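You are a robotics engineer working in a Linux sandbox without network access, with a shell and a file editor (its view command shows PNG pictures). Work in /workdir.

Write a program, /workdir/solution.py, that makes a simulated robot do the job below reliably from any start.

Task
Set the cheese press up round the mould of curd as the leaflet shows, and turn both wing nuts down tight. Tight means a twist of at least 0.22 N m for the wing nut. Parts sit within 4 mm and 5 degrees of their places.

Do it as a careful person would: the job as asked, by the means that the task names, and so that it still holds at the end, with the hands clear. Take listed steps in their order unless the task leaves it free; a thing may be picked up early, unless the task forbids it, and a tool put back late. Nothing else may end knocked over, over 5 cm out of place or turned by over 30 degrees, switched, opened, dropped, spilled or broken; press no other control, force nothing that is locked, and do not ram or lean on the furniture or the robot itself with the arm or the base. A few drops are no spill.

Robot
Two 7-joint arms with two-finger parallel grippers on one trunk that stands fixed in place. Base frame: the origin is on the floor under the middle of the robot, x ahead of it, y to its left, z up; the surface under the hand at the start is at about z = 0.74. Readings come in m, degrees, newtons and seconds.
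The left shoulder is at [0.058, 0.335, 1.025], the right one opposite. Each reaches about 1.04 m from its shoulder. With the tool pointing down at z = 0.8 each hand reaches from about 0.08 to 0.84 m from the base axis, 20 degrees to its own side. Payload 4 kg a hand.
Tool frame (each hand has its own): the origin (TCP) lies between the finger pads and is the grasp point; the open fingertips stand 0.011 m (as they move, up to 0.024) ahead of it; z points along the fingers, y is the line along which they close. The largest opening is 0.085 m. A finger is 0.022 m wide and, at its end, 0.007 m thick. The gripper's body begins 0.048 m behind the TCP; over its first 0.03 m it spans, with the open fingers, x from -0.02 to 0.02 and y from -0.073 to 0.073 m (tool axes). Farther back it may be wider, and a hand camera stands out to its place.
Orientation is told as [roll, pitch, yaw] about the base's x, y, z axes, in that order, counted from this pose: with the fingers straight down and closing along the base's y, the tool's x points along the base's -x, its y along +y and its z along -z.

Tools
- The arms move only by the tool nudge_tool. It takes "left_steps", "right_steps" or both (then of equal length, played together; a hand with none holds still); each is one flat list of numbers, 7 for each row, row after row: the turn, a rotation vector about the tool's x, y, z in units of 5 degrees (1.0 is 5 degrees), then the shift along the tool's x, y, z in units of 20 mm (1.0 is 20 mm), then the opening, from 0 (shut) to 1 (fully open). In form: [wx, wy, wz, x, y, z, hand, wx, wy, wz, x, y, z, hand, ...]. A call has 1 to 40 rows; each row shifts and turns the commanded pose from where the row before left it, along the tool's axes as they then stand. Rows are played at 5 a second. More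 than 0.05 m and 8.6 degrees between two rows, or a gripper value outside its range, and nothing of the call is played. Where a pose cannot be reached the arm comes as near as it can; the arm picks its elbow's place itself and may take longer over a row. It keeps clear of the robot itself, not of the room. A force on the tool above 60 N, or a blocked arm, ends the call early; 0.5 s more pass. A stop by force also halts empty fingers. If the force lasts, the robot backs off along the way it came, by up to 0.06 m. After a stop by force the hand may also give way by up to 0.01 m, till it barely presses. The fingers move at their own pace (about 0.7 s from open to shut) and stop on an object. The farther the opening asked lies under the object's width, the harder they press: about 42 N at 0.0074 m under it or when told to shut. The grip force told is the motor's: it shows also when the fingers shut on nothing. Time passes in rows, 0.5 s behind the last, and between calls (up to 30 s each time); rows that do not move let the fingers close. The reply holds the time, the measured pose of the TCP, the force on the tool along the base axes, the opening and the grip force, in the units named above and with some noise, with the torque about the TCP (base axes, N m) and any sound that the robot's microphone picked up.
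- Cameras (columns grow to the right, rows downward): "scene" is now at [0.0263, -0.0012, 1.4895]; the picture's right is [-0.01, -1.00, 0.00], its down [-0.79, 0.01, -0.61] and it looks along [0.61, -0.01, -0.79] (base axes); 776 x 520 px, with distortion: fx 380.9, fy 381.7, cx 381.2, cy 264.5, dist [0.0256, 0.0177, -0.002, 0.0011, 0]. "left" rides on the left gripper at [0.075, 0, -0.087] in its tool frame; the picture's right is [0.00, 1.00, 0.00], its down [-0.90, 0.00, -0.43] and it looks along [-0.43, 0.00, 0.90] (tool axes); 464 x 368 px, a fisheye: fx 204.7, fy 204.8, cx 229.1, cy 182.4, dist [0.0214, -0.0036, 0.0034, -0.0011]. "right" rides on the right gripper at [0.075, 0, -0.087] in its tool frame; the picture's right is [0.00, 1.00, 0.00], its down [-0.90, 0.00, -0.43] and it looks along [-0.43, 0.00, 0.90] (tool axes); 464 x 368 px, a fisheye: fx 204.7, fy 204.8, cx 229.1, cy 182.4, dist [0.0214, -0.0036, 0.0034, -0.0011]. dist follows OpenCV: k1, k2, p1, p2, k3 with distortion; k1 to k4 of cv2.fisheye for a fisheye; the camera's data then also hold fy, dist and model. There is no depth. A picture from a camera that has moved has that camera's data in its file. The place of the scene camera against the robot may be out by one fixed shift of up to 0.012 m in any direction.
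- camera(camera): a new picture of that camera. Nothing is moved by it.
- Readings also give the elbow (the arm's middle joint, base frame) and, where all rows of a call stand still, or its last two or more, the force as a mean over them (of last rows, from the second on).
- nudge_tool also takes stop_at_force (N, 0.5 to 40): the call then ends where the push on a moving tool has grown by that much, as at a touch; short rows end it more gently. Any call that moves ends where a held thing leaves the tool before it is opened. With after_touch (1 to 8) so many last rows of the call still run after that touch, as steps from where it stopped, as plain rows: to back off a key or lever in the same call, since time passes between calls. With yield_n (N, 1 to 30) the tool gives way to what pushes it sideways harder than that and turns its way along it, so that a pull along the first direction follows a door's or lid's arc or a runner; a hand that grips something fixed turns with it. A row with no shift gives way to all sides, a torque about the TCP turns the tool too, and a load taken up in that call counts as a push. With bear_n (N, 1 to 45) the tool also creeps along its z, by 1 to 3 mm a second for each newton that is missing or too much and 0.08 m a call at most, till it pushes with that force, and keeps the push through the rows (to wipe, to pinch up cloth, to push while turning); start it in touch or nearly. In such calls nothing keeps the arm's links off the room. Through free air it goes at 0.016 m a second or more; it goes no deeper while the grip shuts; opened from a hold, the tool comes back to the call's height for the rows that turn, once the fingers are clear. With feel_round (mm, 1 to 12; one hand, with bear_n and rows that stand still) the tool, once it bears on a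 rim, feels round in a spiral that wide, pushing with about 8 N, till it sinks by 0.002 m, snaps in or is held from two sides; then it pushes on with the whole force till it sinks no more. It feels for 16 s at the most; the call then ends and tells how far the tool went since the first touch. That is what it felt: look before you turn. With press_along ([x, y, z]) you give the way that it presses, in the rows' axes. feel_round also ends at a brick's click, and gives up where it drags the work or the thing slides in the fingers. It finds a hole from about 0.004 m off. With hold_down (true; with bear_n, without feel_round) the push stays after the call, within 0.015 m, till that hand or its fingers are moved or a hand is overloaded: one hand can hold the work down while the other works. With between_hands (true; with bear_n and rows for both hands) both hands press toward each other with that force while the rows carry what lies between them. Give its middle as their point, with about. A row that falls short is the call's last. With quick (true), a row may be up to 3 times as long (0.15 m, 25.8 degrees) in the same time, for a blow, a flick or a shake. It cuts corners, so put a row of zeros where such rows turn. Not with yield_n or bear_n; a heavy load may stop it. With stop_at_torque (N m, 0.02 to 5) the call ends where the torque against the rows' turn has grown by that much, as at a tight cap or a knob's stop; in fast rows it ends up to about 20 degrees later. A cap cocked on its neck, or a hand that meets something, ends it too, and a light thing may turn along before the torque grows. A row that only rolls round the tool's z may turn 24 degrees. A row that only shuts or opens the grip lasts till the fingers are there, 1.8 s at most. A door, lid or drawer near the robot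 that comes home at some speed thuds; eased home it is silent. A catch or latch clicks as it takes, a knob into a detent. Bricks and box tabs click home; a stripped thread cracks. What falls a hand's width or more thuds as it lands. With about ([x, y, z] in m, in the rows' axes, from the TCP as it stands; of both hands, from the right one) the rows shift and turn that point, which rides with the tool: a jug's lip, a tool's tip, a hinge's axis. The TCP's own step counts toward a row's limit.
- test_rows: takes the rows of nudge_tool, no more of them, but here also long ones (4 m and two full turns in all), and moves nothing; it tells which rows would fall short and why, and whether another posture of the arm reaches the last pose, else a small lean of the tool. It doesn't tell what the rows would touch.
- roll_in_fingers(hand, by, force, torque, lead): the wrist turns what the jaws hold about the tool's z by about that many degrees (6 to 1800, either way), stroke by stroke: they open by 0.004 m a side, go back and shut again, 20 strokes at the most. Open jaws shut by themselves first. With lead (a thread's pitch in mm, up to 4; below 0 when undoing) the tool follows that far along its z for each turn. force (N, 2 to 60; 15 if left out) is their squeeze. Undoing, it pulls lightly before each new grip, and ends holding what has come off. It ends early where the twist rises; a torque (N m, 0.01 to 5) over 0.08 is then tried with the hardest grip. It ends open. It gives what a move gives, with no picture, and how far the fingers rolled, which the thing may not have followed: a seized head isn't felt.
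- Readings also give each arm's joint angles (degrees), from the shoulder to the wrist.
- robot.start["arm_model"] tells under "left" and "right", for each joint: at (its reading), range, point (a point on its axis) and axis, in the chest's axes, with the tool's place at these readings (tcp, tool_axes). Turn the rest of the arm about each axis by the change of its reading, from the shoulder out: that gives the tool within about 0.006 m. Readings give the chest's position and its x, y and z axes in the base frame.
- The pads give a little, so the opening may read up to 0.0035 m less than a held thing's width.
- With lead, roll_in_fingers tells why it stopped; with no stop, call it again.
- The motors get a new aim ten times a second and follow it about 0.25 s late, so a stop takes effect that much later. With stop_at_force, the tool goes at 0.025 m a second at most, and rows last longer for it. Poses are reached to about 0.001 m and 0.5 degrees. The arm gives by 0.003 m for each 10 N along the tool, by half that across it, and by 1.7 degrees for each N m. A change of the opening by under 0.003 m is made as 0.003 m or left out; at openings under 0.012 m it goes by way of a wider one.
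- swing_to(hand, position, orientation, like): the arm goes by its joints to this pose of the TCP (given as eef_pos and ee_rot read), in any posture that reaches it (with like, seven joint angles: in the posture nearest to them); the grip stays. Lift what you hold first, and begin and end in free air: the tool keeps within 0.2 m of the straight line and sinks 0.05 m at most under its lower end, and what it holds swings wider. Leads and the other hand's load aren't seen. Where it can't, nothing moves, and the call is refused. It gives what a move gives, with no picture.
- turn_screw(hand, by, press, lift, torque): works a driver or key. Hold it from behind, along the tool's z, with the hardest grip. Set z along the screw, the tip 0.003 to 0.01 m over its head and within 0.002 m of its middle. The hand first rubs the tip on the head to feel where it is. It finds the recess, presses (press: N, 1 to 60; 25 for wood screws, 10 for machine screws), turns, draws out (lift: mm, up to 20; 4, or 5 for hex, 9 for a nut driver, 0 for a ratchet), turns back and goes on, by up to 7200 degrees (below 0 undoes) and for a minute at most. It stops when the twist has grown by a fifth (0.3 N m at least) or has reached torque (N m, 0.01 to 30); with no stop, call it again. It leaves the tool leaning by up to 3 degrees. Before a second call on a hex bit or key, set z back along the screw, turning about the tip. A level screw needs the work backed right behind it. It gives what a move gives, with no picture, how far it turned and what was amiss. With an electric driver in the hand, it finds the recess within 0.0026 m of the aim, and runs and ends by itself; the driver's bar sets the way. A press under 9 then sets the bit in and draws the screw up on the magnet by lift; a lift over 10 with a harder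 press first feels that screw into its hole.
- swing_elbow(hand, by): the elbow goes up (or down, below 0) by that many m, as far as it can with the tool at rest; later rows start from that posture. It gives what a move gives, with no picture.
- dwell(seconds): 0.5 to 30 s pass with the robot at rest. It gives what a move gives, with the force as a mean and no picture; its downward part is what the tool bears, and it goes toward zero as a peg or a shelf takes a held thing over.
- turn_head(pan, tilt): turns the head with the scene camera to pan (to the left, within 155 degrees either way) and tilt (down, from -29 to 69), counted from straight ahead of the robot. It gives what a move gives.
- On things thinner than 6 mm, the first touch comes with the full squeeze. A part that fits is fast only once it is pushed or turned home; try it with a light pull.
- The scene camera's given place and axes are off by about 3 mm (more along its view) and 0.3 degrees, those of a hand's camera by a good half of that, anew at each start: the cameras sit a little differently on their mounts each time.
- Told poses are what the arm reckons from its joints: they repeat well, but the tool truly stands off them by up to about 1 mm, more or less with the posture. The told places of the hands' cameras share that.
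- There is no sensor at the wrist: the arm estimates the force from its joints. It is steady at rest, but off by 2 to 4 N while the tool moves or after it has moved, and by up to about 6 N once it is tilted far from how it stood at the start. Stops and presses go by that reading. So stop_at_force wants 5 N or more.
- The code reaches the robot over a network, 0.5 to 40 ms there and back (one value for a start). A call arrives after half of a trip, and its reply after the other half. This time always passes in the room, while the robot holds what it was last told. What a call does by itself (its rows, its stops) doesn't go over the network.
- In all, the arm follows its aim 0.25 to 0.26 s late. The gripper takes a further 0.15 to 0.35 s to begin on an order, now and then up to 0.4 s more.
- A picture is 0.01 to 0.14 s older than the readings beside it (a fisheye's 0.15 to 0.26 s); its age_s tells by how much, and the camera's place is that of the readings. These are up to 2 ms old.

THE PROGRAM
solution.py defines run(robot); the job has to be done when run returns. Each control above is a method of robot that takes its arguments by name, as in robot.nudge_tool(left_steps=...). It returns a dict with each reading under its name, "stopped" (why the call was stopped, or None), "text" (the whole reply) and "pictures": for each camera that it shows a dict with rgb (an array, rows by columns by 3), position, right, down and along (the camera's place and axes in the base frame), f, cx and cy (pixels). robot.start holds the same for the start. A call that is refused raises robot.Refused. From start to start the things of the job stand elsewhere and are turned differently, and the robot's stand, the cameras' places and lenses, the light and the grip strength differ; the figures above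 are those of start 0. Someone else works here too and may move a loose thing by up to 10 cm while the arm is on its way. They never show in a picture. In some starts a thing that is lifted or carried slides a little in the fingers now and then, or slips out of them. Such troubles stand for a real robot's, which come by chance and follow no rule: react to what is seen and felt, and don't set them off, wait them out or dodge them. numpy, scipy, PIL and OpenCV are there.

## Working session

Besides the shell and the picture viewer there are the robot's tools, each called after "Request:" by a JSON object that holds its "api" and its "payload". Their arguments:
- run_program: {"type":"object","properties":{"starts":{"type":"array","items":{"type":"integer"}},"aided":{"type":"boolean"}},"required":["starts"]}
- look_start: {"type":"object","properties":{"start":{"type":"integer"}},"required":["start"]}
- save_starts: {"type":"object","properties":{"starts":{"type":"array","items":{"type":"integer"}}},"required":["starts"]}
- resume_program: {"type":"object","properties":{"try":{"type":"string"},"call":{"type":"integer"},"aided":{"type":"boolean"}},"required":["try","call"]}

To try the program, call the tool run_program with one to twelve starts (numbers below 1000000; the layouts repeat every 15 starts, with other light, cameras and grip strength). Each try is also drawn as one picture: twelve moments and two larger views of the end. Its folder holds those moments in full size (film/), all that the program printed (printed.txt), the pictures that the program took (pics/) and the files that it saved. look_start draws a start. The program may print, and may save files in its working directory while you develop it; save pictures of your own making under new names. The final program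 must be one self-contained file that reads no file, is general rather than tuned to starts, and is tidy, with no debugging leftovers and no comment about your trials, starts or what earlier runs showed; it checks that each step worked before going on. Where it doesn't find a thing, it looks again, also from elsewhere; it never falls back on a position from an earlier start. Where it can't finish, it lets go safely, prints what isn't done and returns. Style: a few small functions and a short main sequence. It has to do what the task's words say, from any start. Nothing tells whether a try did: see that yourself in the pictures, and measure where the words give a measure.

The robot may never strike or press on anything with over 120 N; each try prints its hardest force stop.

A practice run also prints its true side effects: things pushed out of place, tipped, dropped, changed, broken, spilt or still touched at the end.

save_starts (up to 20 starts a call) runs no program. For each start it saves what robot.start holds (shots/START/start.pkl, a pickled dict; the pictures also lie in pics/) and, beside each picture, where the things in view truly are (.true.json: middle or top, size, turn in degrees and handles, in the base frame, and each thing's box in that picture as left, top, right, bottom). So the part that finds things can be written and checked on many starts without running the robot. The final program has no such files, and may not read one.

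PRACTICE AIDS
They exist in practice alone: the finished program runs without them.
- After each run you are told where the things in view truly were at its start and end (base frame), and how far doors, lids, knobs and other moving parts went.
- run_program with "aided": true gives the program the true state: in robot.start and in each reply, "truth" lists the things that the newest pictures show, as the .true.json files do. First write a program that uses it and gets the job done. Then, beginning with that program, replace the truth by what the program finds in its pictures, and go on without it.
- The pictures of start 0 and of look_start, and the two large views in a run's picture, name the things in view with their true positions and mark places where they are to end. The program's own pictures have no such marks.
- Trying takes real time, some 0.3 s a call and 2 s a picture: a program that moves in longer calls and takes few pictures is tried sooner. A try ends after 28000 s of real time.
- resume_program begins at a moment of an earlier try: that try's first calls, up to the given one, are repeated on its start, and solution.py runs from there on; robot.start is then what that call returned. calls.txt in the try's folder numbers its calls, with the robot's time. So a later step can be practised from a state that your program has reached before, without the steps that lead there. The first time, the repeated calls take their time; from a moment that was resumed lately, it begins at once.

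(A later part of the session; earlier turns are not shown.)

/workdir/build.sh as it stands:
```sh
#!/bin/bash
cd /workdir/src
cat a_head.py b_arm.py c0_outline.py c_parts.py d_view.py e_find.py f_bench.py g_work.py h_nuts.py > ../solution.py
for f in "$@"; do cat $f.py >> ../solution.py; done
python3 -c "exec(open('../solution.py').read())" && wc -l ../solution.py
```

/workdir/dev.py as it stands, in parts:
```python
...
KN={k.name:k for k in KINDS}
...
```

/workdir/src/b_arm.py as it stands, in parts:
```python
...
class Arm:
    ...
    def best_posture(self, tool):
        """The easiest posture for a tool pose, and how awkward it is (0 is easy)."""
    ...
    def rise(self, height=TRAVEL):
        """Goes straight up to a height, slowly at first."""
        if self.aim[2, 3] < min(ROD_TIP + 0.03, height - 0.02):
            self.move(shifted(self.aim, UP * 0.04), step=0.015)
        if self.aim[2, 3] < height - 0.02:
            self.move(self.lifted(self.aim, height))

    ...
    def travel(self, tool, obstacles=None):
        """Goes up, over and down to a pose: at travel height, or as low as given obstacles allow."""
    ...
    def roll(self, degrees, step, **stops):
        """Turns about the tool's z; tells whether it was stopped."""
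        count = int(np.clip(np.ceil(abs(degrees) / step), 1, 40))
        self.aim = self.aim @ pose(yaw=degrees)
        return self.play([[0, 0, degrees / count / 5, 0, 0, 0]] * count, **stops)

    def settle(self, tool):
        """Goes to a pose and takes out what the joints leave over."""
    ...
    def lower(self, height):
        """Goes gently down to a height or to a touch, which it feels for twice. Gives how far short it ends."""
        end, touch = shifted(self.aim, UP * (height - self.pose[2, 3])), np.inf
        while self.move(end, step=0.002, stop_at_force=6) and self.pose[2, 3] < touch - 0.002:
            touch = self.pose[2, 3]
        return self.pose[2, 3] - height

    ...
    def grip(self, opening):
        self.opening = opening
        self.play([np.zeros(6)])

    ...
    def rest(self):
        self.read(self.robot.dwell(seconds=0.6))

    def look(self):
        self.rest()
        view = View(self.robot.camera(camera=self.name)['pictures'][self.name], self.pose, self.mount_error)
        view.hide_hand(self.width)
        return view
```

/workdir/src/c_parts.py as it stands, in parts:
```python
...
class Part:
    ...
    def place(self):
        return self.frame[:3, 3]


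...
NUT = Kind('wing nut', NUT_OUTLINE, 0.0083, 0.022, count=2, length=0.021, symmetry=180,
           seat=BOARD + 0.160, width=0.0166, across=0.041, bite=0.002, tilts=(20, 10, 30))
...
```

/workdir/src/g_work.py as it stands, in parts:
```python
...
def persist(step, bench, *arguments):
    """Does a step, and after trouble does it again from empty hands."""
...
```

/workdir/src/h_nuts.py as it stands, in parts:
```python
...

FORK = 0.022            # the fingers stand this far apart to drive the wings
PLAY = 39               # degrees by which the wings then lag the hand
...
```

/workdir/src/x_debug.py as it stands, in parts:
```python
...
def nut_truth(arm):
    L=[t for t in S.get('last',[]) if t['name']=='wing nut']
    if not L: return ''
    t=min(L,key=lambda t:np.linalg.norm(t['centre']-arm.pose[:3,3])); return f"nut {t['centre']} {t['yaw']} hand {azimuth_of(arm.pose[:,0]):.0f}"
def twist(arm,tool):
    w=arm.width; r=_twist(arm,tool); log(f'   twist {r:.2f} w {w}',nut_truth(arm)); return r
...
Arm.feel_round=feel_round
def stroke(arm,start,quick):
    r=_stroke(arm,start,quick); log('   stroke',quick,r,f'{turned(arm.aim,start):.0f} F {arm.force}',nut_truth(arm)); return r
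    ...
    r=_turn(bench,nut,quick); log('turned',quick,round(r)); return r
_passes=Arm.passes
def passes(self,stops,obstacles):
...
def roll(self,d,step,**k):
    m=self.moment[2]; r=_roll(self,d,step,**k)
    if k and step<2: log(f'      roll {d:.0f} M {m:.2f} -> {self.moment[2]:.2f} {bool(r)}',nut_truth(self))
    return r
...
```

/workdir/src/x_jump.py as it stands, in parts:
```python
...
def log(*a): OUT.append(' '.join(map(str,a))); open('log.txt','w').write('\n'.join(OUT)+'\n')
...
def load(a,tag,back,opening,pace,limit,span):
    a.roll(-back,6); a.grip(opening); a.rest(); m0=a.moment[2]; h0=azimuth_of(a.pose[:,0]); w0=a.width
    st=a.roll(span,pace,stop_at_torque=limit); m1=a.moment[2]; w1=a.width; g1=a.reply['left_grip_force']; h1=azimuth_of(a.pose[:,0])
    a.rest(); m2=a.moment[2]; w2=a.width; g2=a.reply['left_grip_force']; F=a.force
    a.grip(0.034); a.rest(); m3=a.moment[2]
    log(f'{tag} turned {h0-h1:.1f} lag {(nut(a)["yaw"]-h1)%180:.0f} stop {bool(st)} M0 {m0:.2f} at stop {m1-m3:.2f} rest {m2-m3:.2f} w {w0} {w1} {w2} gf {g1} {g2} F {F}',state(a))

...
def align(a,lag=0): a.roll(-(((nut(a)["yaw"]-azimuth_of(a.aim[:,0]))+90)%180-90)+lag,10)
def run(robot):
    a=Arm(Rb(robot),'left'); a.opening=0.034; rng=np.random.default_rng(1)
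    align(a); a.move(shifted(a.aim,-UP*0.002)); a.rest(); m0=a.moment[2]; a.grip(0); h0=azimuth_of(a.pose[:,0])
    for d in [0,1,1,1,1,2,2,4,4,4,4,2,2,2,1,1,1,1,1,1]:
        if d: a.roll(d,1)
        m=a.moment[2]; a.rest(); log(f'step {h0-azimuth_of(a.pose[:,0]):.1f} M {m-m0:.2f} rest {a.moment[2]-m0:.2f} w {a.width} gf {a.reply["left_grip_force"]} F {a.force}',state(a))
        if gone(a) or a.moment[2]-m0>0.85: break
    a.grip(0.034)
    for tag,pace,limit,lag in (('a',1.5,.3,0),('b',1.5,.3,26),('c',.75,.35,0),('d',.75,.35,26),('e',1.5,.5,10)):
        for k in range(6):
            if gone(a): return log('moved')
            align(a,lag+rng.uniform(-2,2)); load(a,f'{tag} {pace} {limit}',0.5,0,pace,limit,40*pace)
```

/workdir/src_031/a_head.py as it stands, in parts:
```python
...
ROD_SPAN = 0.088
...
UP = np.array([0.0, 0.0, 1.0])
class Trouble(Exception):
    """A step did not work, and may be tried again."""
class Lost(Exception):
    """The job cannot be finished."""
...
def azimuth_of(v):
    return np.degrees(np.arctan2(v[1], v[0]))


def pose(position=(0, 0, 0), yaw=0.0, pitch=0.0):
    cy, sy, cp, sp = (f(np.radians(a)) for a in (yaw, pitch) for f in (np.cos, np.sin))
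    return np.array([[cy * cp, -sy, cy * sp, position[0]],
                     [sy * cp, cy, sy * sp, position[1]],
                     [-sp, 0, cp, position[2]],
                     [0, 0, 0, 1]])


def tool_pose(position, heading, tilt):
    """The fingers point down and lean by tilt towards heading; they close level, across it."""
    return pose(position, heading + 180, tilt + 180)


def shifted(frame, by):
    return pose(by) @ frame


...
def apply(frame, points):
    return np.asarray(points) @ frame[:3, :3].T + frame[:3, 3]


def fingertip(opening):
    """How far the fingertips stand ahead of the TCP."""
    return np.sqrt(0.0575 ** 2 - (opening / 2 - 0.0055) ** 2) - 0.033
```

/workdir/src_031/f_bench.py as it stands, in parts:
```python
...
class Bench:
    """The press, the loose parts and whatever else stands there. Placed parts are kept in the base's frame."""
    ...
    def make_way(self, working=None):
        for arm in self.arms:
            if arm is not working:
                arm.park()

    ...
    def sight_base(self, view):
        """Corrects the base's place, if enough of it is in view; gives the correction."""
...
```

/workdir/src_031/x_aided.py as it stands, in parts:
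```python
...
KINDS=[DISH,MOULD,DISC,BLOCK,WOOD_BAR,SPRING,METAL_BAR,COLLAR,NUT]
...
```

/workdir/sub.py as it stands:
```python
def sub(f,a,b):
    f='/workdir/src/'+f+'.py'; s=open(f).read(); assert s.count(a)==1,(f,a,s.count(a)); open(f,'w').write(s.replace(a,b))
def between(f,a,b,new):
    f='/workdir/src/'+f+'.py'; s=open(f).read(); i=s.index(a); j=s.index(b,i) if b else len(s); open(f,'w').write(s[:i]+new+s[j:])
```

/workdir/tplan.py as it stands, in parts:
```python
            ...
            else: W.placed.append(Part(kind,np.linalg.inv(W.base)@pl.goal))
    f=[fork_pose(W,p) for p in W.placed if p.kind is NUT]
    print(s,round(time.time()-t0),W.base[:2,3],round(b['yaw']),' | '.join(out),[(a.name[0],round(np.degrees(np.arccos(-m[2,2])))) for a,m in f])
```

```bash
cd /workdir && cut -c1-200 runs/035_start65/log.txt | sed 's#/0 # #g; s#, 0.93[23]##g' | cut -c1-175
```

```text
step 0.0 M 0.02 rest 0.02 w 0.0171 gf 41.0 F [-2.  -1.1  0.3] [0.711, 0.038]/101 [0.709, -0.138]/-81 [0.71, -0.05, 0.838]/-91/0
step 0.8 M 0.15 rest 0.12 w 0.0171 gf 40.7 F [ 0.9 -1.6  0.2] [0.711, 0.038]/101 [0.709, -0.138]/-81 [0.71, -0.05, 0.838]/-91/0
step 1.7 M 0.14 rest 0.15 w 0.0171 gf 41.2 F [ 1.3 -2.   0.2] [0.711, 0.038]/101 [0.709, -0.138]/-81 [0.71, -0.05, 0.838]/-91/0
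step 2.8 M 0.18 rest 0.16 w 0.0171 gf 40.8 F [ 1.3 -1.5  0.7] [0.711, 0.038]/101 [0.709, -0.138]/-81 [0.71, -0.05, 0.838]/-91/0
step 3.8 M 0.16 rest 0.15 w 0.0171 gf 41.1 F [ 0.9 -1.8  0.7] [0.711, 0.038]/101 [0.709, -0.138]/-81 [0.71, -0.05, 0.838]/-91/0
step 5.9 M 0.13 rest 0.12 w 0.0171 gf 41.0 F [-2.8 -0.9 -0.2] [0.711, 0.038]/101 [0.709, -0.138]/-81 [0.71, -0.05, 0.838]/-91/0
step 8.0 M 0.08 rest 0.04 w 0.0171 gf 41.3 F [ 0.4 -2.1 -0.8] [0.711, 0.038]/101 [0.709, -0.138]/-81 [0.71, -0.05, 0.838]/-91/0
step 11.9 M 0.04 rest 0.00 w 0.0168 gf 40.8 F [ 0.9 -2.  -1.6] [0.711, 0.038]/101 [0.709, -0.138]/-81 [0.71, -0.05, 0.838]/-91/0
step 15.9 M 0.00 rest -0.03 w 0.0168 gf 40.8 F [-3.6 -1.4  0.1] [0.711, 0.038]/101 [0.709, -0.138]/-81 [0.71, -0.05, 0.838]/-91/0
step 19.8 M 0.09 rest 0.07 w 0.0165 gf 40.7 F [-2.8 -2.3 -0.4] [0.711, 0.038]/101 [0.709, -0.138]/-81 [0.71, -0.05, 0.838]/-91/0
step 23.2 M 0.31 rest 0.34 w 0.0159 gf 40.8 F [-5.6  0.2  0. ] [0.711, 0.038]/101 [0.709, -0.138]/-81 [0.71, -0.05, 0.838]/-91/0
step 25.0 M 0.54 rest 0.51 w 0.0165 gf 40.8 F [-3.7  0.6  0.5] [0.711, 0.038]/101 [0.709, -0.138]/-81 [0.71, -0.05, 0.838]/-91/0
step 26.7 M 0.72 rest 0.69 w 0.0165 gf 40.6 F [-3.   1.2  0.5] [0.711, 0.038]/101 [0.709, -0.138]/-81 [0.71, -0.05, 0.838]/-91/0
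step 28.3 M 0.94 rest 0.93 w 0.0168 gf 40.5 F [-2.2  1.3  0.4] [0.711, 0.038]/101 [0.709, -0.138]/-81 [0.71, -0.05, 0.838]/-91/0
a 1.5 0.3 turned 23.1 lag 23 stop True M0 0.02 at stop -0.03 rest -0.04 w 0.0171 0.0159 0.0159 gf 41.1 41.1 F [ 4.2 -3.9 -0.5] [0.711, 0.038]/101 [0.709, -0.138]/-81 [0.71, -0
a 1.5 0.3 turned 22.4 lag 24 stop True M0 0.05 at stop 0.00 rest -0.01 w 0.0171 0.0159 0.0159 gf 40.8 40.6 F [ 0.4 -3.3 -1. ] [0.711, 0.038]/101 [0.709, -0.138]/-81 [0.71, -0.
a 1.5 0.3 turned 2.1 lag 1 stop True M0 -0.06 at stop -0.05 rest -0.05 w 0.0171 0.0171 0.0171 gf 41.0 40.7 F [-0.2 -2.6 -0.3] [0.711, 0.038]/102 [0.709, -0.138]/-81 [0.71, -0.
a 1.5 0.3 turned 24.4 lag 24 stop True M0 0.01 at stop 0.02 rest 0.03 w 0.0171 0.0159 0.0159 gf 41.2 41.0 F [ 2.2 -3.2 -0.1] [0.711, 0.038]/101 [0.709, -0.138]/-81 [0.71, -0.0
a 1.5 0.3 turned 26.6 lag 25 stop True M0 0.09 at stop 0.11 rest 0.14 w 0.0171 0.0165 0.0165 gf 40.7 40.7 F [ 1.5 -3.   0. ] [0.711, 0.038]/101 [0.709, -0.138]/-81 [0.71, -0.0
a 1.5 0.3 turned 25.4 lag 25 stop True M0 -0.01 at stop 0.01 rest 0.01 w 0.0171 0.0159 0.0159 gf 40.6 40.8 F [ 0.8 -0.9 -0.3] [0.711, 0.038]/101 [0.709, -0.138]/-81 [0.71, -0.
b 1.5 0.3 turned 0.3 lag 26 stop True M0 0.12 at stop 0.13 rest 0.15 w 0.0165 0.0165 0.0165 gf 40.7 41.0 F [ 1.2 -2.2  0.3] [0.711, 0.038]/101 [0.709, -0.138]/-81 [0.71, -0.05
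b 1.5 0.3 turned 0.6 lag 26 stop True M0 0.09 at stop 0.16 rest 0.16 w 0.0159 0.0165 0.0165 gf 41.2 41.0 F [ 2.3 -3.4  0.8] [0.711, 0.038]/101 [0.709, -0.138]/-81 [0.71, -0.05
b 1.5 0.3 turned 0.2 lag 26 stop True M0 0.07 at stop 0.03 rest 0.03 w 0.0159 0.0165 0.0165 gf 40.4 40.6 F [ 1.4 -2.5  1.3] [0.711, 0.038]/101 [0.709, -0.138]/-81 [0.71, -0.05
b 1.5 0.3 turned 0.8 lag 25 stop True M0 0.01 at stop -0.01 rest 0.00 w 0.0159 0.0159 0.0159 gf 41.0 40.5 F [ 1.2 -2.9  0.9] [0.711, 0.038]/101 [0.709, -0.138]/-81 [0.71, -0.0
b 1.5 0.3 turned 0.1 lag 26 stop True M0 0.11 at stop 0.18 rest 0.18 w 0.0165 0.0165 0.0165 gf 41.1 40.7 F [ 2.  -3.3  1.2] [0.711, 0.038]/101 [0.709, -0.138]/-81 [0.71, -0.05
b 1.5 0.3 turned 0.2 lag 26 stop True M0 0.00 at stop 0.09 rest 0.08 w 0.0159 0.0159 0.0159 gf 40.4 40.8 F [ 0.  -1.5  0.6] [0.711, 0.038]/101 [0.709, -0.138]/-81 [0.71, -0.05
c 0.75 0.35 turned 26.1 lag 25 stop True M0 0.04 at stop 0.06 rest 0.08 w 0.0171 0.0159 0.0159 gf 40.3 41.2 F [ 2.5 -3.  -0.4] [0.711, 0.038]/101 [0.709, -0.138]/-81 [0.71, -0
c 0.75 0.35 turned 23.6 lag 24 stop True M0 -0.08 at stop 0.01 rest 0.01 w 0.0171 0.0159 0.0159 gf 40.8 41.1 F [ 1.3 -2.8 -1.1] [0.711, 0.038]/101 [0.709, -0.138]/-81 [0.71, -
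c 0.75 0.35 turned 25.7 lag 24 stop True M0 0.06 at stop 0.03 rest 0.03 w 0.0171 0.0159 0.0159 gf 41.2 41.2 F [-1.1 -3.7 -0.2] [0.711, 0.038]/101 [0.709, -0.138]/-81 [0.71, -0
c 0.75 0.35 turned 23.8 lag 23 stop True M0 -0.05 at stop -0.01 rest -0.03 w 0.0168 0.0159 0.0159 gf 41.3 40.9 F [-0.6 -1.9 -0.2] [0.711, 0.038]/101 [0.709, -0.138]/-81 [0.71,
c 0.75 0.35 turned 23.9 lag 22 stop True M0 -0.13 at stop 0.02 rest 0.01 w 0.0168 0.0159 0.0159 gf 41.0 41.0 F [ 0.5 -2.5  1.1] [0.711, 0.038]/101 [0.709, -0.138]/-81 [0.71, -
c 0.75 0.35 turned 24.1 lag 23 stop True M0 -0.04 at stop 0.05 rest 0.03 w 0.0168 0.0159 0.0159 gf 40.8 41.5 F [ 0.  -3.1 -1.2] [0.711, 0.038]/101 [0.709, -0.138]/-81 [0.71, -
moved
```

```bash
cd /workdir && cat > ed9.py <<'E'
from sub import *
between('h_nuts',"FORK = 0.022 ","def run(robot):",'''CLEAR = 0.055           # with the fingers this far apart, the wings pass between them
TIGHT = 0.38            # N m, with room for the error of the arm's estimate


@dataclass
class Gear:
    """A way to drive a nut by its wings, half a turn a stroke."""
    opening: float
    play: float         # degrees by which the wings lag the hand
    pace: float         # degrees a row
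    limit: float        # a rise of the torque by so many N m stops the hand
    strokes: int


SPINNING = Gear(0.022, 39, 15, 0.7, 10)         # along the free thread, with the fingers clear of the hub
TIGHTENING = Gear(0.0, 22, 1.5, 0.27, 20)       # shut on the hub, so that they cannot snap to and jerk the press


def over_nut(bench, nut):
    """The arm that turns a nut, and its tool's pose in the middle of a stroke."""
    middle = np.r_[apply(bench.base, [np.sign(nut.place[0]) * ROD_SPAN, 0, 0])[:2], NUT.seat + 0.006]
    choices = []
    for arm, lean in product(bench.arms, (0, 3, 6, 8, 10, 12)):
        tool = tool_pose(middle, azimuth_of(middle - arm.shoulder), lean) @ pose([0, 0, 0.009 - fingertip(NUT.width)])
        choices.append((arm.best_posture(tool)[1] + lean ** 2 / 4, arm, tool))
    return min(choices, key=lambda choice: choice[0])[1:]


def straddle(bench, nut):
    """Brings open fingers down on both sides of a nut. Gives the arm and its tool's pose."""
    arm, middle = over_nut(bench, nut)
    bench.make_way(arm)
    arm.opening = CLEAR
    arm.travel(shifted(middle, UP * 0.04))
    middle = bench.sight_base(arm.look()) @ middle
    arm.settle(shifted(middle, UP * 0.012))
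    if arm.lower(middle[2, 3]) > 0.003:
        raise Trouble('the fingers do not get round a wing nut')
    return arm, middle


def turned(frame, middle):
    """How far a frame is turned on from the middle of a stroke."""
    return azimuth_of((np.linalg.inv(middle) @ frame)[:, 0])


def twist(arm, middle, angle):
    """Turns on to an angle and gives the twist on the nut: by how much the torque drops as the fingers open."""
    for _ in range(3):
        if not arm.roll(angle - turned(arm.aim, middle), 1.5):
            break
    arm.rest()
    loaded = arm.moment[2]
    arm.grip(CLEAR)
    arm.rest()
    return loaded - arm.moment[2]


def take_hold(arm, middle, angle, gear):
    arm.roll(angle - turned(arm.aim, middle), 23)
    arm.settle(middle @ pose(yaw=angle))
    arm.grip(gear.opening)


def pull_tight(arm, middle, gear):
    """Turns on by small steps as long as the nut resists; tells whether it is tight."""
    stop = turned(arm.aim, middle)
    for further in (3, 5, 7, 9, 11):
        felt = twist(arm, middle, stop + further)
        if felt > TIGHT:
            return True
        take_hold(arm, middle, stop + further - 7, gear)
        if further > 3 and felt < 0.15:
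            break
    return False


def stroke(arm, middle, gear):
    """Turns to the end of a stroke, or until the nut is tight, which it tells."""
    for _ in range(16):
        left, before = 90 + gear.play / 2 - turned(arm.aim, middle), arm.moment[2]
        if left < 1:
            break
        stopped = arm.roll(min(left, 40 * gear.pace), gear.pace, stop_at_torque=gear.limit)
        if (stopped or arm.moment[2] - before > gear.limit) and pull_tight(arm, middle, gear):
            return True
    return False


def turn_nut(bench, nut, gear):
    """Turns a nut for a gear's number of strokes, or until it is tight. Gives how far it went."""
    arm, middle = straddle(bench, nut)
    first, total = -100 - gear.play / 2, 0.0
    for _ in range(gear.strokes):
        wings = first + (turned(bench.base @ nut.frame, middle) - first) % 180
        take_hold(arm, middle, wings, gear)
        try:
            tight = stroke(arm, middle, gear)
        finally:
            arm.grip(CLEAR)
        total += turned(arm.aim, middle) - gear.play - wings
        nut.frame = pose(nut.place, turned(arm.aim @ pose(yaw=-gear.play), bench.base))
        if tight:
            break
    arm.rise()
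    if gear is TIGHTENING and not tight:
        raise Lost('a wing nut does not get tight')
    return total


def tighten(bench):
    """Runs both nuts down, then tightens them in turn until neither gives."""
    nuts = [part for part in bench.placed if part.kind is NUT]
    for nut in nuts:
        persist(turn_nut, bench, nut, SPINNING)
    for turn in range(7):
        if persist(turn_nut, bench, nuts[(turn + 1) % 2], TIGHTENING) < 30 and turn:
            return
    raise Lost('the wing nuts keep giving')


''')
between('x_debug',"def twist(arm,tool):","_feel=",'''def twist(arm,m,a):
    w=arm.width; r=_twist(arm,m,a); log(f'   twist {r:.2f} w {w}',nut_truth(arm)); return r
''')
between('x_debug',"def stroke(arm,start,quick):","_passes=",'''def stroke(arm,start,gear):
    w=arm.width; r=_stroke(arm,start,gear); log('   stroke',gear is SPINNING,r,f'{turned(arm.aim,start):.0f} w {w} F {arm.force}',nut_truth(arm)); return r
def turn_nut(bench,nut,gear):
    a,m=over_nut(bench,nut); log('turn',a.name,f'lean {np.degrees(np.arccos(-m[2,2])):.0f}')
    r=_turn(bench,nut,gear); log('turned',gear is SPINNING,round(r)); return r
''')
sub('x_debug',"{bool(r)}',nut_truth(self))","F {self.force} {(r or \"\")[30:75]}',nut_truth(self))")
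E
python3 ed9.py && sed -i 's/fork_pose/over_nut/' tplan.py && ls runs/032_start65/v06[6-9]* runs/032_start65/v07* && python3 - <<'E'
import pickle,glob,numpy as np
ds=[pickle.load(open(f,'rb')) for f in sorted(glob.glob('/workdir/runs/032_start65/v*.pkl'))]
m={d['side']:d['mount'].tolist() for d in ds}
d=[d for d in ds if len(d['placed'])==12 and abs(d['base'][0,3]-0.71)<0.004][-1]
open('/workdir/src/x_tight.py','w').write(f'''
MOUNT={m}
PLACED={[(n,f.tolist()) for n,f in d['placed']]}
B0={d['base'].tolist()}
'''+'''
def mount_error_of(p,t): return np.array(MOUNT[p])
class Rb:
    def __init__(s,r): s.r=r; s.start=dict(r.start); s.start['pictures']={'left':'left','right':'right'}
    def __getattr__(s,k): return getattr(s.r,k)
LIMIT=1e9
def true_yaw(bench,nut):
    p=apply(bench.base,nut.place); t=min([t for t in S['last'] if t['name']=='wing nut'],key=lambda t:np.linalg.norm(t['centre']-p))
    nut.frame=pose(nut.place,t['yaw']-azimuth_of(bench.base[:,0]))
def loosen(bench,nut,n,last):
    arm,middle=straddle(bench,nut); true_yaw(bench,nut)
    for k in range(n):
        w=100-(100-turned(bench.base@nut.frame,middle))%180
        take_hold(arm,middle,w,TIGHTENING); arm.roll(-100-turned(arm.aim,middle) if k<n-1 else -last,8); arm.grip(CLEAR); true_yaw(bench,nut)
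    log('LOOSE',nut_truth(arm)); arm.rise()
def run(robot):
    bench=Bench(Rb(robot)); S['bench']=bench; S['kind']='nut'; KN={k.name:k for k in KINDS}; rng=np.random.default_rng(2)
    bench.base=np.array(B0); bench.placed=[Part(KN[n],np.array(f)) for n,f in PLACED]
    a=bench.arms[0]; bench.arms[1].parked=True; a.grip(CLEAR); a.rise()
    nuts=[p for p in bench.placed if p.kind is NUT]
    for nut in nuts: true_yaw(bench,nut)
    for k in range(3):
        for nut in nuts: loosen(bench,nut,3 if k==0 else 2,rng.uniform(40,170))
        for turn in range(7):
            if persist(turn_nut,bench,nuts[(turn+1)%2],TIGHTENING)<30 and turn: break
        log('ROUND DONE',[(t['centre'],t['yaw']) for t in S['last'] if t['name'] in('wing nut','cheese press base')])
''')
E
./build.sh x_lib x_debug x_tight
```

```text
runs/032_start65/v066_nut_inspect.pkl
runs/032_start65/v067_nut_turn_nut.pkl
runs/032_start65/v068_nut_turn_nut.pkl
runs/032_start65/v069_nut_turn_nut.pkl
runs/032_start65/v070_nut_turn_nut.pkl
runs/032_start65/v071_nut_turn_nut.pkl
runs/032_start65/v072_nut_survey.pkl
runs/032_start65/v073_nut_survey.pkl
runs/032_start65/v074_nut_turn_nut.pkl
1483 ../solution.py
```

Request:
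{"api": "resume_program", "payload": {"try": "032_start65", "call": 1030, "aided": true}}

```text
start 65: the program ran to its end; ended at 3939 s after 1471 calls; force stops 0; side effects: none; picture: runs/036_start65/film.png
truly, at the start (base frame, m): whey dish middle [0.773, 0.215, 0.75], turned -82.0 degrees; cheese mould middle [0.78, -0.393, 0.77], turned 16.0 degrees; yellow pressing disc middle [0.627, 0.149, 0.755], turned -81.0 degrees; red pusher block middle [0.638, -0.278, 0.758], turned 158.0 degrees; wooden pressing bar middle [0.514, 0.222, 0.749], turned 87.0 degrees; metal top bar middle [0.544, -0.342, 0.745], turned 108.0 degrees; spring middle [0.639, 0.311, 0.756], turned -144.0 degrees; brass collar middle [0.634, 0.254, 0.744], turned 64.0 degrees; spring middle [0.761, -0.3, 0.756], turned 29.0 degrees; brass collar middle [0.606, -0.492, 0.744], turned -48.0 degrees; wing nut middle [0.845, 0.02, 0.748], turned -70.0 degrees; wing nut middle [0.645, -0.379, 0.748], turned 79.0 degrees; cheese press base middle [0.71, -0.05, 0.838], turned -90.0 degrees
truly, at the end (base frame, m): whey dish middle [0.712, -0.049, 0.78], turned -176.0 degrees; cheese mould middle [0.711, -0.05, 0.803], turned 106.0 degrees; yellow pressing disc middle [0.711, -0.051, 0.823], turned -134.0 degrees; red pusher block middle [0.712, -0.051, 0.835], turned 100.0 degrees; wooden pressing bar middle [0.713, -0.05, 0.862], turned 89.0 degrees; metal top bar middle [0.713, -0.051, 0.908], turned -91.0 degrees; spring middle [0.714, 0.038, 0.887], turned 77.0 degrees; brass collar middle [0.711, -0.139, 0.917], turned 38.0 degrees; spring middle [0.711, -0.138, 0.886], turned 73.0 degrees; brass collar middle [0.714, 0.037, 0.918], turned 14.0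 degrees; wing nut middle [0.713, 0.037, 0.933], turned 101.0 degrees; wing nut middle [0.711, -0.139, 0.932], turned 30.0 degrees; cheese press base middle [0.712, -0.051, 0.838], turned -91.0 degrees
```

```bash
cd /workdir && grep -v -E "sight_base|lower" runs/036_start65/log.txt | sed 's/  */ /g' | cut -c1-170 | head -150
```

```text
1959 LOOSE nut [0.711, 0.038, 0.934] -34.0 hand -31
2015 LOOSE nut [0.709, -0.138, 0.933] -166.0 hand 16
2017 turn right lean 3
2034 roll 60 M -0.01 -> 0.20 F [ 1.7 -1.8 -1.1] : the torque grew by the amount asked; the co nut [0.709, -0.138, 0.933] -179.0 hand -1
2038 twist 0.05 w 0.0168 nut [0.709, -0.138, 0.933] 178.0 hand -4
2046 twist -0.05 w 0.0168 nut [0.709, -0.138, 0.933] 169.0 hand -6
2056 roll 60 M 0.05 -> 0.39 F [ 1.6 -2.3 -0.4] : the torque grew by the amount asked; the co nut [0.709, -0.138, 0.933] 152.0 hand -15
2060 twist 0.07 w 0.0165 nut [0.709, -0.138, 0.933] 149.0 hand -18
2068 twist 0.11 w 0.0159 nut [0.709, -0.138, 0.933] 140.0 hand -20
2078 roll 60 M 0.02 -> -0.08 F [ 1. 0.4 -0.7] : the torque grew by the amount asked; the co nut [0.709, -0.138, 0.933] 120.0 hand -38
2083 twist 0.06 w 0.0157 nut [0.709, -0.138, 0.933] 117.0 hand -40
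2093 twist 0.03 w 0.0159 nut [0.709, -0.138, 0.933] 114.0 hand -43
2107 roll 49 M 0.14 -> 0.11 F [ 2.3 0.1 -1.2] nut [0.709, -0.138, 0.932] 74.0 hand -84
2107 stroke False False 101 w 0.0168 F [ 2.3 0.1 -1.2] nut [0.709, -0.138, 0.932] 74.0 hand -84
2122 roll 60 M 0.06 -> 0.34 F [0. 0.2 0.5] : the torque grew by the amount asked; the co nut [0.709, -0.138, 0.932] 70.0 hand 91
2126 twist 0.03 w 0.0159 nut [0.709, -0.138, 0.932] 67.0 hand 88
2137 twist 0.07 w 0.0159 nut [0.71, -0.138, 0.932] 63.0 hand 86
2143 roll 60 M 0.05 -> 0.09 F [ 0.5 -0.7 -1.7] : the torque grew by the amount asked; the co nut [0.71, -0.138, 0.932] 54.0 hand 76
2148 twist 0.07 w 0.0159 nut [0.71, -0.138, 0.932] 51.0 hand 73
2158 twist 0.06 w 0.0159 nut [0.71, -0.138, 0.932] 48.0 hand 71
2165 roll 60 M -0.05 -> 0.26 F [ 2. 0.8 -0.8] the torque grew by the amount asked; the com nut [0.71, -0.138, 0.932] 49.0 hand 74
2169 twist 0.05 w 0.0159 nut [0.71, -0.138, 0.932] 47.0 hand 71
2180 twist 0.05 w 0.0159 nut [0.71, -0.138, 0.932] 46.0 hand 69
2190 roll 60 M -0.02 -> 0.03 F [1.8 0.3 0.6] : the torque grew by the amount asked; the co nut [0.71, -0.138, 0.932] 34.0 hand 56
2194 twist 0.08 w 0.0157 nut [0.71, -0.138, 0.932] 31.0 hand 54
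2204 twist 0.14 w 0.0159 nut [0.71, -0.138, 0.932] 28.0 hand 51
2210 roll 60 M -0.12 -> 0.04 F [ 1.7 1.2 -0.1] the torque grew by the amount asked; the com nut [0.71, -0.138, 0.932] 30.0 hand 55
2215 twist 0.07 w 0.0159 nut [0.71, -0.138, 0.932] 28.0 hand 52
2225 twist 0.06 w 0.0159 nut [0.71, -0.138, 0.932] 27.0 hand 50
2232 roll 60 M -0.10 -> 0.15 F [1.8 1. 0.2] the torque grew by the amount asked; the com nut [0.71, -0.138, 0.932] 28.0 hand 52
2236 twist 0.09 w 0.0159 nut [0.71, -0.138, 0.932] 26.0 hand 49
2247 twist 0.08 w 0.0159 nut [0.709, -0.138, 0.932] 24.0 hand 47
2253 roll 60 M -0.20 -> 0.15 F [2.2 0.3 0.2] the torque grew by the amount asked; the com nut [0.709, -0.138, 0.932] 27.0 hand 51
2258 twist 0.07 w 0.0159 nut [0.709, -0.138, 0.932] 25.0 hand 49
2269 twist 0.00 w 0.0159 nut [0.709, -0.138, 0.932] 23.0 hand 47
2285 roll 60 M 0.10 -> 0.21 F [ 5.3 -1.1 -0.8] nut [0.709, -0.138, 0.932] -26.0 hand -6
2288 roll 60 M 0.21 -> 0.17 F [ 3. -0.6 -0.1] : the torque grew by the amount asked; the co nut [0.709, -0.138, 0.932] -46.0 hand -26
2293 twist 0.11 w 0.0159 nut [0.709, -0.138, 0.932] -49.0 hand -29
2303 twist 0.28 w 0.0159 nut [0.709, -0.138, 0.932] -53.0 hand -31
2313 twist 0.11 w 0.0159 nut [0.709, -0.138, 0.932] -55.0 hand -33
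2318 roll 58 M -0.19 -> 0.09 F [ 1.5 0.4 -0.4] the torque grew by the amount asked; the com nut [0.709, -0.138, 0.932] -55.0 hand -31
2323 twist 0.12 w 0.0159 nut [0.709, -0.138, 0.932] -56.0 hand -34
2333 twist -0.01 w 0.0159 nut [0.709, -0.138, 0.932] -58.0 hand -36
2341 roll 55 M -0.15 -> 0.06 F [ 1.8 -0.8 -1.4] the torque grew by the amount asked; the com nut [0.709, -0.138, 0.932] -58.0 hand -37
2345 twist 0.09 w 0.0159 nut [0.709, -0.138, 0.932] -61.0 hand -39
2356 twist 0.19 w 0.0159 nut [0.709, -0.138, 0.932] -63.0 hand -41
2366 twist 0.14 w 0.0159 nut [0.709, -0.138, 0.932] -65.0 hand -43
2373 roll 48 M -0.06 -> 0.00 F [ 2.6 0.2 -0.2] the torque grew by the amount asked; the com nut [0.709, -0.138, 0.932] -64.0 hand -41
2377 twist 0.04 w 0.0157 nut [0.709, -0.138, 0.932] -66.0 hand -44
2388 twist -0.05 w 0.0159 nut [0.71, -0.138, 0.932] -67.0 hand -46
2397 roll 45 M 0.00 -> 0.12 F [ 1.7 -0.1 -1.2] : the torque grew by the amount asked; the co nut [0.71, -0.138, 0.932] -75.0 hand -55
2402 twist -0.07 w 0.0159 nut [0.71, -0.138, 0.932] -78.0 hand -58
2414 twist -0.03 w 0.0159 nut [0.71, -0.138, 0.932] -81.0 hand -60
2418 roll 31 M -0.14 -> -0.07 F [ 1.3 -0.1 1. ] the torque grew by the amount asked; the com nut [0.71, -0.138, 0.932] -79.0 hand -56
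2422 twist -0.05 w 0.0159 nut [0.71, -0.138, 0.932] -81.0 hand -59
2433 twist 0.14 w 0.0159 nut [0.71, -0.138, 0.932] -82.0 hand -61
2440 roll 30 M 0.04 -> -0.09 F [2.8 0. 0.1] the torque grew by the amount asked; the com nut [0.71, -0.138, 0.932] -82.0 hand -61
2444 twist 0.20 w 0.0159 nut [0.71, -0.138, 0.932] -83.0 hand -64
2455 twist 0.34 w 0.0159 nut [0.71, -0.138, 0.932] -83.0 hand -66
2466 twist 0.37 w 0.0159 nut [0.71, -0.138, 0.932] -83.0 hand -68
2476 twist 0.16 w 0.0157 nut [0.71, -0.138, 0.932] -83.0 hand -70
2487 twist -0.04 w 0.0159 nut [0.71, -0.138, 0.932] -83.0 hand -72
2492 roll 19 M 0.23 -> -0.03 F [ 2.3 -0.1 0.2] the torque grew by the amount asked; the com nut [0.71, -0.138, 0.932] -83.0 hand -65
2497 twist 0.16 w 0.0165 nut [0.71, -0.138, 0.932] -83.0 hand -68
2509 twist 0.01 w 0.0159 nut [0.71, -0.138, 0.932] -83.0 hand -70
2514 stroke False False 80 w 0.0159 F [ 0.8 -0.5 0.4] nut [0.71, -0.138, 0.932] -83.0 hand -63
2524 roll 43 M -0.02 -> 0.04 F [ 2.7 -1. -0.9] the torque grew by the amount asked; the com nut [0.71, -0.138, 0.932] -74.0 hand -51
2528 twist 0.19 w 0.0157 nut [0.71, -0.138, 0.932] -76.0 hand -54
2539 twist 0.09 w 0.0159 nut [0.71, -0.138, 0.932] -78.0 hand -56
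2545 roll 35 M -0.15 -> 0.08 F [ 2.4 -0.7 -0.5] the torque grew by the amount asked; the com nut [0.71, -0.138, 0.932] -76.0 hand -52
2549 twist 0.08 w 0.0159 nut [0.71, -0.138, 0.932] -78.0 hand -55
2558 twist 0.14 w 0.0159 nut [0.71, -0.138, 0.932] -79.0 hand -57
2565 roll 33 M 0.00 -> -0.07 F [ 3.2 -1. -0.8] the torque grew by the amount asked; the com nut [0.71, -0.138, 0.932] -81.0 hand -60
2570 twist 0.00 w 0.0159 nut [0.71, -0.138, 0.932] -83.0 hand -63
2580 twist 0.19 w 0.0159 nut [0.71, -0.138, 0.932] -83.0 hand -65
2591 twist 0.14 w 0.0159 nut [0.71, -0.138, 0.932] -83.0 hand -66
2597 roll 25 M 0.16 -> 0.12 F [2.8 0.1 0.5] the torque grew by the amount asked; the com nut [0.71, -0.138, 0.932] -83.0 hand -66
2601 twist 0.15 w 0.0165 nut [0.71, -0.138, 0.932] -83.0 hand -69
2612 twist 0.19 w 0.0159 nut [0.71, -0.138, 0.932] -83.0 hand -71
2622 twist 0.22 w 0.0159 nut [0.71, -0.138, 0.932] -83.0 hand -74
2635 twist 0.18 w 0.0165 nut [0.71, -0.138, 0.932] -83.0 hand -75
2645 twist 0.01 w 0.0165 nut [0.71, -0.138, 0.932] -83.0 hand -77
2654 roll 14 M 0.33 -> 0.16 F [ 2.7 1. -0.8] nut [0.71, -0.138, 0.932] -83.0 hand -84
2654 stroke False False 101 w 0.0159 F [ 2.7 1. -0.8] nut [0.71, -0.138, 0.932] -83.0 hand -84
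2666 roll 60 M 0.19 -> 0.22 F [ 2.2 0.7 -0.9] the torque grew by the amount asked; the com nut [0.71, -0.138, 0.932] -83.0 hand 115
2670 twist 0.18 w 0.0165 nut [0.71, -0.138, 0.932] -83.0 hand 112
2681 twist 0.17 w 0.0159 nut [0.71, -0.138, 0.932] -83.0 hand 110
2691 twist 0.20 w 0.0159 nut [0.71, -0.138, 0.932] -83.0 hand 107
2702 twist 0.08 w 0.0165 nut [0.71, -0.138, 0.932] -83.0 hand 105
2708 roll 60 M 0.14 -> -0.11 F [3.4 0.2 0.2] the torque grew by the amount asked; the com nut [0.71, -0.138, 0.932] -83.0 hand 112
2713 twist 0.04 w 0.0165 nut [0.71, -0.138, 0.932] -83.0 hand 109
2723 twist 0.22 w 0.0159 nut [0.71, -0.138, 0.932] -83.0 hand 107
2734 twist 0.12 w 0.0165 nut [0.71, -0.138, 0.932] -83.0 hand 105
2747 roll 60 M 0.22 -> 0.25 F [ 1.6 1.2 -1. ] : the torque grew by the amount asked; the co nut [0.71, -0.139, 0.932] -83.0 hand 71
2753 twist 0.36 w 0.0159 nut [0.71, -0.139, 0.932] -83.0 hand 68
2764 twist 0.75 w 0.0159 nut [0.709, -0.139, 0.932] -83.0 hand 66
2764 stroke False True -49 w 0.0159 F [ 1.7 0.5 -1. ] nut [0.709, -0.139, 0.932] -83.0 hand 66
2766 turned False 286
2766 turn left lean 6
2802 roll 60 M 0.15 -> 0.15 F [-1.2 -6. 1.6] nut [0.712, 0.037, 0.934] -71.0 hand -94
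2806 roll 32 M 0.15 -> 0.01 F [-4.6 -2.8 0.9] nut [0.712, 0.037, 0.934] -103.0 hand -126
2806 stroke False False 101 w 0.0168 F [-4.6 -2.8 0.9] nut [0.712, 0.037, 0.934] -103.0 hand -126
2831 roll 60 M -0.08 -> 0.06 F [-4.1 -2.5 0. ] nut [0.712, 0.037, 0.934] -142.0 hand 16
2843 roll 60 M 0.06 -> 0.16 F [-6.2 -2. -0.7] nut [0.712, 0.037, 0.933] 161.0 hand -44
2855 roll 60 M 0.16 -> 0.11 F [-1.8 -5.1 -0.2] the torque grew by the amount asked; the com nut [0.712, 0.038, 0.933] 101.0 hand -103
2860 twist 0.50 w 0.0159 nut [0.712, 0.038, 0.933] 101.0 hand -105
2860 stroke False True 81 w 0.0171 F [-2.6 -2.4 0.5] nut [0.712, 0.038, 0.933] 101.0 hand -105
2864 turned False 230
2864 turn right lean 3
2891 roll 60 M -0.10 -> 0.08 F [1.9 0.7 0.4] the torque grew by the amount asked; the com nut [0.709, -0.138, 0.932] -81.0 hand 81
2895 twist 0.08 w 0.0159 nut [0.709, -0.138, 0.932] -81.0 hand 78
2906 twist 0.18 w 0.0165 nut [0.71, -0.139, 0.932] -82.0 hand 76
2914 twist 0.07 w 0.0165 nut [0.71, -0.139, 0.932] -83.0 hand 74
2920 roll 60 M 0.08 -> 0.04 F [2.3 1.2 1.1] the torque grew by the amount asked; the com nut [0.71, -0.139, 0.932] -83.0 hand 72
2925 twist 0.63 w 0.0159 nut [0.71, -0.139, 0.932] -84.0 hand 69
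2925 stroke False True -52 w 0.0168 F [2.1 1.4 0. ] nut [0.71, -0.139, 0.932] -84.0 hand 69
2928 turned False -3
2928 ROUND DONE [([0.712, 0.037, 0.933], 101.0), ([0.71, -0.139, 0.932], -84.0), ([0.711, -0.051, 0.838], -91.0)]
2973 LOOSE nut [0.712, 0.038, 0.934] -37.0 hand 166
3037 LOOSE nut [0.71, -0.138, 0.933] 144.0 hand 145
3039 turn right lean 3
3060 roll 48 M -0.18 -> -0.01 F [ 3.1 0.9 -1.1] the torque grew by the amount asked; the com nut [0.71, -0.138, 0.933] 143.0 hand -37
3065 twist 0.04 w 0.0171 nut [0.71, -0.138, 0.933] 140.0 hand -39
3075 twist -0.19 w 0.0168 nut [0.71, -0.138, 0.933] 132.0 hand -41
3084 roll 49 M 0.11 -> -0.12 F [ 3. -1.1 -0.8] the torque grew by the amount asked; the com nut [0.71, -0.138, 0.933] 120.0 hand -47
3088 twist 0.06 w 0.0165 nut [0.71, -0.138, 0.933] 117.0 hand -50
3098 twist 0.05 w 0.0159 nut [0.71, -0.138, 0.933] 108.0 hand -52
3110 roll 39 M 0.12 -> 0.07 F [-1.1 -1.4 0.5] nut [0.71, -0.138, 0.932] 75.0 hand -84
3110 stroke False False 101 w 0.0171 F [-1.1 -1.4 0.5] nut [0.71, -0.138, 0.932] 75.0 hand -84
3131 roll 60 M 0.10 -> 0.22 F [ 2.1 -2.5 0.3] nut [0.71, -0.138, 0.932] 37.0 hand 58
3142 roll 60 M 0.22 -> 0.29 F [ 5. -2.4 -0.9] nut [0.71, -0.138, 0.932] -22.0 hand -2
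3151 roll 60 M 0.29 -> 0.24 F [ 2.7 -4.5 -0.1] nut [0.71, -0.138, 0.932] -81.0 hand -62
3153 roll 22 M 0.24 -> 0.42 F [ 3.3 -1.8 0.5] the torque grew by the amount asked; the com nut [0.71, -0.138, 0.932] -84.0 hand -69
3158 twist 0.20 w 0.0165 nut [0.71, -0.138, 0.932] -84.0 hand -72
3166 twist 0.02 w 0.0159 nut [0.71, -0.138, 0.932] -84.0 hand -74
3172 roll 17 M 0.24 -> 0.27 F [ 2. 0.6 -0.5] the torque grew by the amount asked; the com nut [0.71, -0.138, 0.932] -84.0 hand -68
3177 twist 0.16 w 0.0165 nut [0.71, -0.138, 0.932] -84.0 hand -72
3187 twist 0.08 w 0.0159 nut [0.71, -0.138, 0.932] -84.0 hand -74
3192 roll 18 M 0.07 -> 0.19 F [ 1.9 0. -0.6] the torque grew by the amount asked; the com nut [0.71, -0.138, 0.932] -84.0 hand -67
3196 twist 0.22 w 0.0165 nut [0.71, -0.138, 0.932] -84.0 hand -70
3207 twist 0.22 w 0.0159 nut [0.71, -0.138, 0.932] -84.0 hand -72
3218 twist 0.04 w 0.0159 nut [0.71, -0.138, 0.932] -84.0 hand -74
3227 roll 18 M 0.23 -> 0.24 F [ 2.5 -0.2 1. ] nut [0.71, -0.139, 0.932] -84.0 hand -84
3227 stroke False False 101 w 0.0159 F [ 2.5 -0.2 1. ] nut [0.71, -0.139, 0.932] -84.0 hand -84
3238 roll 60 M 0.12 -> 0.14 F [2.4 0.9 0.2] the torque grew by the amount asked; the com nut [0.71, -0.139, 0.932] -83.0 hand 116
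3242 twist 0.37 w 0.0159 nut [0.71, -0.139, 0.932] -84.0 hand 113
3253 twist 0.08 w 0.0159 nut [0.71, -0.139, 0.932] -84.0 hand 111
3259 roll 60 M 0.17 -> 0.26 F [2.6 0.8 0.1] the torque grew by the amount asked; the com nut [0.71, -0.139, 0.932] -84.0 hand 115
3264 twist 0.28 w 0.0159 nut [0.71, -0.139, 0.932] -83.0 hand 112
3274 twist 0.20 w 0.0157 nut [0.71, -0.139, 0.932] -84.0 hand 111
```

```bash
cd /workdir && grep -E "turn|LOOSE|ROUND|stroke" runs/036_start65/log.txt | grep -v lower | sed 's/  */ /g' | cut -c1-150 | tail -32; grep -v -E "sight_base|lower" runs/036_start65/log.txt | sed 's/  */ /g; s/the torque grew by the amount asked; the com*/STOP/' | cut -c1-130 | tail -32
```

```text
2925 stroke False True -52 w 0.0168 F [2.1 1.4 0. ] nut [0.71, -0.139, 0.932] -84.0 hand 69
2928 turned False -3
2928 ROUND DONE [([0.712, 0.037, 0.933], 101.0), ([0.71, -0.139, 0.932], -84.0), ([0.711, -0.051, 0.838], -91.0)]
2973 LOOSE nut [0.712, 0.038, 0.934] -37.0 hand 166
3037 LOOSE nut [0.71, -0.138, 0.933] 144.0 hand 145
3039 turn right lean 3
3110 stroke False False 101 w 0.0171 F [-1.1 -1.4 0.5] nut [0.71, -0.138, 0.932] 75.0 hand -84
3227 stroke False False 101 w 0.0159 F [ 2.5 -0.2 1. ] nut [0.71, -0.139, 0.932] -84.0 hand -84
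3451 stroke False True -82 w 0.0159 F [ 1.5 1.2 -0.5] nut [0.71, -0.139, 0.932] -84.0 hand 99
3454 turned False 203
3454 turn left lean 6
3496 stroke False False 101 w 0.0168 F [-0.3 -3.8 -0.3] nut [0.713, 0.037, 0.934] -103.0 hand -125
3541 stroke False True 83 w 0.0177 F [-1.8 -2.2 0.1] nut [0.713, 0.037, 0.933] 101.0 hand -107
3544 turned False 229
3544 turn right lean 3
3593 stroke False True -95 w 0.0159 F [1.9 0.2 0.6] nut [0.711, -0.139, 0.932] -84.0 hand 112
3596 turned False -13
3596 ROUND DONE [([0.713, 0.037, 0.933], 101.0), ([0.711, -0.139, 0.932], -84.0), ([0.712, -0.051, 0.838], -91.0)]
3640 LOOSE nut [0.713, 0.037, 0.934] -34.0 hand 164
3710 LOOSE nut [0.711, -0.139, 0.933] -151.0 hand -148
3711 turn right lean 3
3769 stroke False False 101 w 0.0168 F [ 0.5 -1.8 -1.3] nut [0.711, -0.139, 0.933] 119.0 hand -84
3806 stroke False True 16 w 0.0171 F [2.1 0.9 0.4] nut [0.711, -0.139, 0.932] 30.0 hand 1
3808 turned False 187
3808 turn left lean 6
3849 stroke False False 101 w 0.0168 F [-0.5 -1.2 1.7] nut [0.713, 0.037, 0.934] -103.0 hand -125
3899 stroke False True 83 w 0.0177 F [ 0.1 -1.9 0.6] nut [0.713, 0.037, 0.933] 101.0 hand -107
3903 turned False 232
3903 turn right lean 3
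3936 stroke False True 14 w 0.0168 F [ 2. -0.3 0.4] nut [0.711, -0.139, 0.932] 30.0 hand 3
3939 turned False -2
3939 ROUND DONE [([0.713, 0.037, 0.933], 101.0), ([0.711, -0.139, 0.932], 30.0), ([0.712, -0.051, 0.838], -91.0)]
3593 twist 0.47 w 0.0159 nut [0.711, -0.139, 0.932] -84.0 hand 112
3593 stroke False True -95 w 0.0159 F [1.9 0.2 0.6] nut [0.711, -0.139, 0.932] -84.0 hand 112
3596 turned False -13
3596 ROUND DONE [([0.713, 0.037, 0.933], 101.0), ([0.711, -0.139, 0.932], -84.0), ([0.712, -0.051, 0.838], -91.0)]
3640 LOOSE nut [0.713, 0.037, 0.934] -34.0 hand 164
3710 LOOSE nut [0.711, -0.139, 0.933] -151.0 hand -148
3711 turn right lean 3
3761 roll 60 M 0.22 -> 0.19 F [ 1.6 -3.5 -0.4] nut [0.711, -0.139, 0.933] 154.0 hand -31
3769 roll 53 M 0.19 -> 0.05 F [ 0.5 -1.8 -1.3] nut [0.711, -0.139, 0.933] 119.0 hand -84
3769 stroke False False 101 w 0.0168 F [ 0.5 -1.8 -1.3] nut [0.711, -0.139, 0.933] 119.0 hand -84
3791 roll 60 M 0.08 -> 0.28 F [ 3.5 -0.1 -0.3] nut [0.711, -0.139, 0.933] 80.0 hand 58
3801 roll 60 M 0.28 -> 0.40 F [ 1.4 -1.1 -0.5] : STOP nut [0.711, -0.139, 0.932] 30.0 hand 3
3806 twist 0.62 w 0.0159 nut [0.711, -0.139, 0.932] 30.0 hand 1
3806 stroke False True 16 w 0.0171 F [2.1 0.9 0.4] nut [0.711, -0.139, 0.932] 30.0 hand 1
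3808 turned False 187
3808 turn left lean 6
3844 roll 60 M 0.06 -> 0.13 F [ 0.3 -5.1 0.8] nut [0.713, 0.037, 0.934] -89.0 hand -94
3849 roll 32 M 0.13 -> 0.11 F [-0.5 -1.2 1.7] nut [0.713, 0.037, 0.934] -103.0 hand -125
3849 stroke False False 101 w 0.0168 F [-0.5 -1.2 1.7] nut [0.713, 0.037, 0.934] -103.0 hand -125
3871 roll 60 M -0.01 -> 0.08 F [-2.8 -1.9 0.2] nut [0.713, 0.037, 0.934] -159.0 hand 16
3882 roll 60 M 0.08 -> 0.14 F [-2.5 -1.5 0.7] nut [0.713, 0.037, 0.933] 161.0 hand -44
3893 roll 60 M 0.14 -> 0.31 F [-2.2 -2.7 1.3] nut [0.713, 0.037, 0.933] 101.0 hand -103
3894 roll 22 M 0.31 -> 0.23 F [ 2.1 -4.4 0.7] STOP nut [0.713, 0.037, 0.933] 101.0 hand -105
3899 twist 0.72 w 0.0165 nut [0.713, 0.037, 0.933] 101.0 hand -107
3899 stroke False True 83 w 0.0177 F [ 0.1 -1.9 0.6] nut [0.713, 0.037, 0.933] 101.0 hand -107
3903 turned False 232
3903 turn right lean 3
3931 roll 60 M 0.14 -> 0.07 F [ 2.2 -1.3 0.2] : STOP nut [0.711, -0.139, 0.932] 30.0 hand 6
3936 twist 0.55 w 0.0159 nut [0.711, -0.139, 0.932] 30.0 hand 3
3936 stroke False True 14 w 0.0168 F [ 2. -0.3 0.4] nut [0.711, -0.139, 0.932] 30.0 hand 3
3939 turned False -2
3939 ROUND DONE [([0.713, 0.037, 0.933], 101.0), ([0.711, -0.139, 0.932], 30.0), ([0.712, -0.051, 0.838], -91.0)]
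```

```bash
cd /workdir && cat > ed10.py <<'E'
from sub import *
sub('h_nuts',"TIGHTENING = Gear(0.0, 22, 1.5, 0.27, 20)       # shut on the hub, so that they cannot snap to and jerk the press",
"TIGHTENING = Gear(0.014, 22, 1.5, 0.35, 20)     # lightly on the hub, so that they cannot snap to and jerk the press")
sub('h_nuts','''def take_hold(arm, middle, angle, gear):
''','''def take_hold(arm, middle, angle, gear):
    """Shuts the fingers at an angle, and takes up the slack of the joints."""
''')
sub('h_nuts','''    arm.grip(gear.opening)
''','''    arm.grip(gear.opening)
    arm.roll(2, 1)
''')
sub('h_nuts',"for further in (3, 5, 7, 9, 11):","for further in (3, 5, 7, 9):")
sub('h_nuts',"stop + further - 7, gear)","stop + further - 4, gear)")
sub('x_tight',"for k in range(3):\n        for nut in nuts: loosen(bench,nut,3 if k==0 else 2,","for k in range(3):\n        for nut in nuts: loosen(bench,nut,2,")
E
python3 ed10.py && ./build.sh x_lib x_debug x_tight
```

```text
1485 ../solution.py
```

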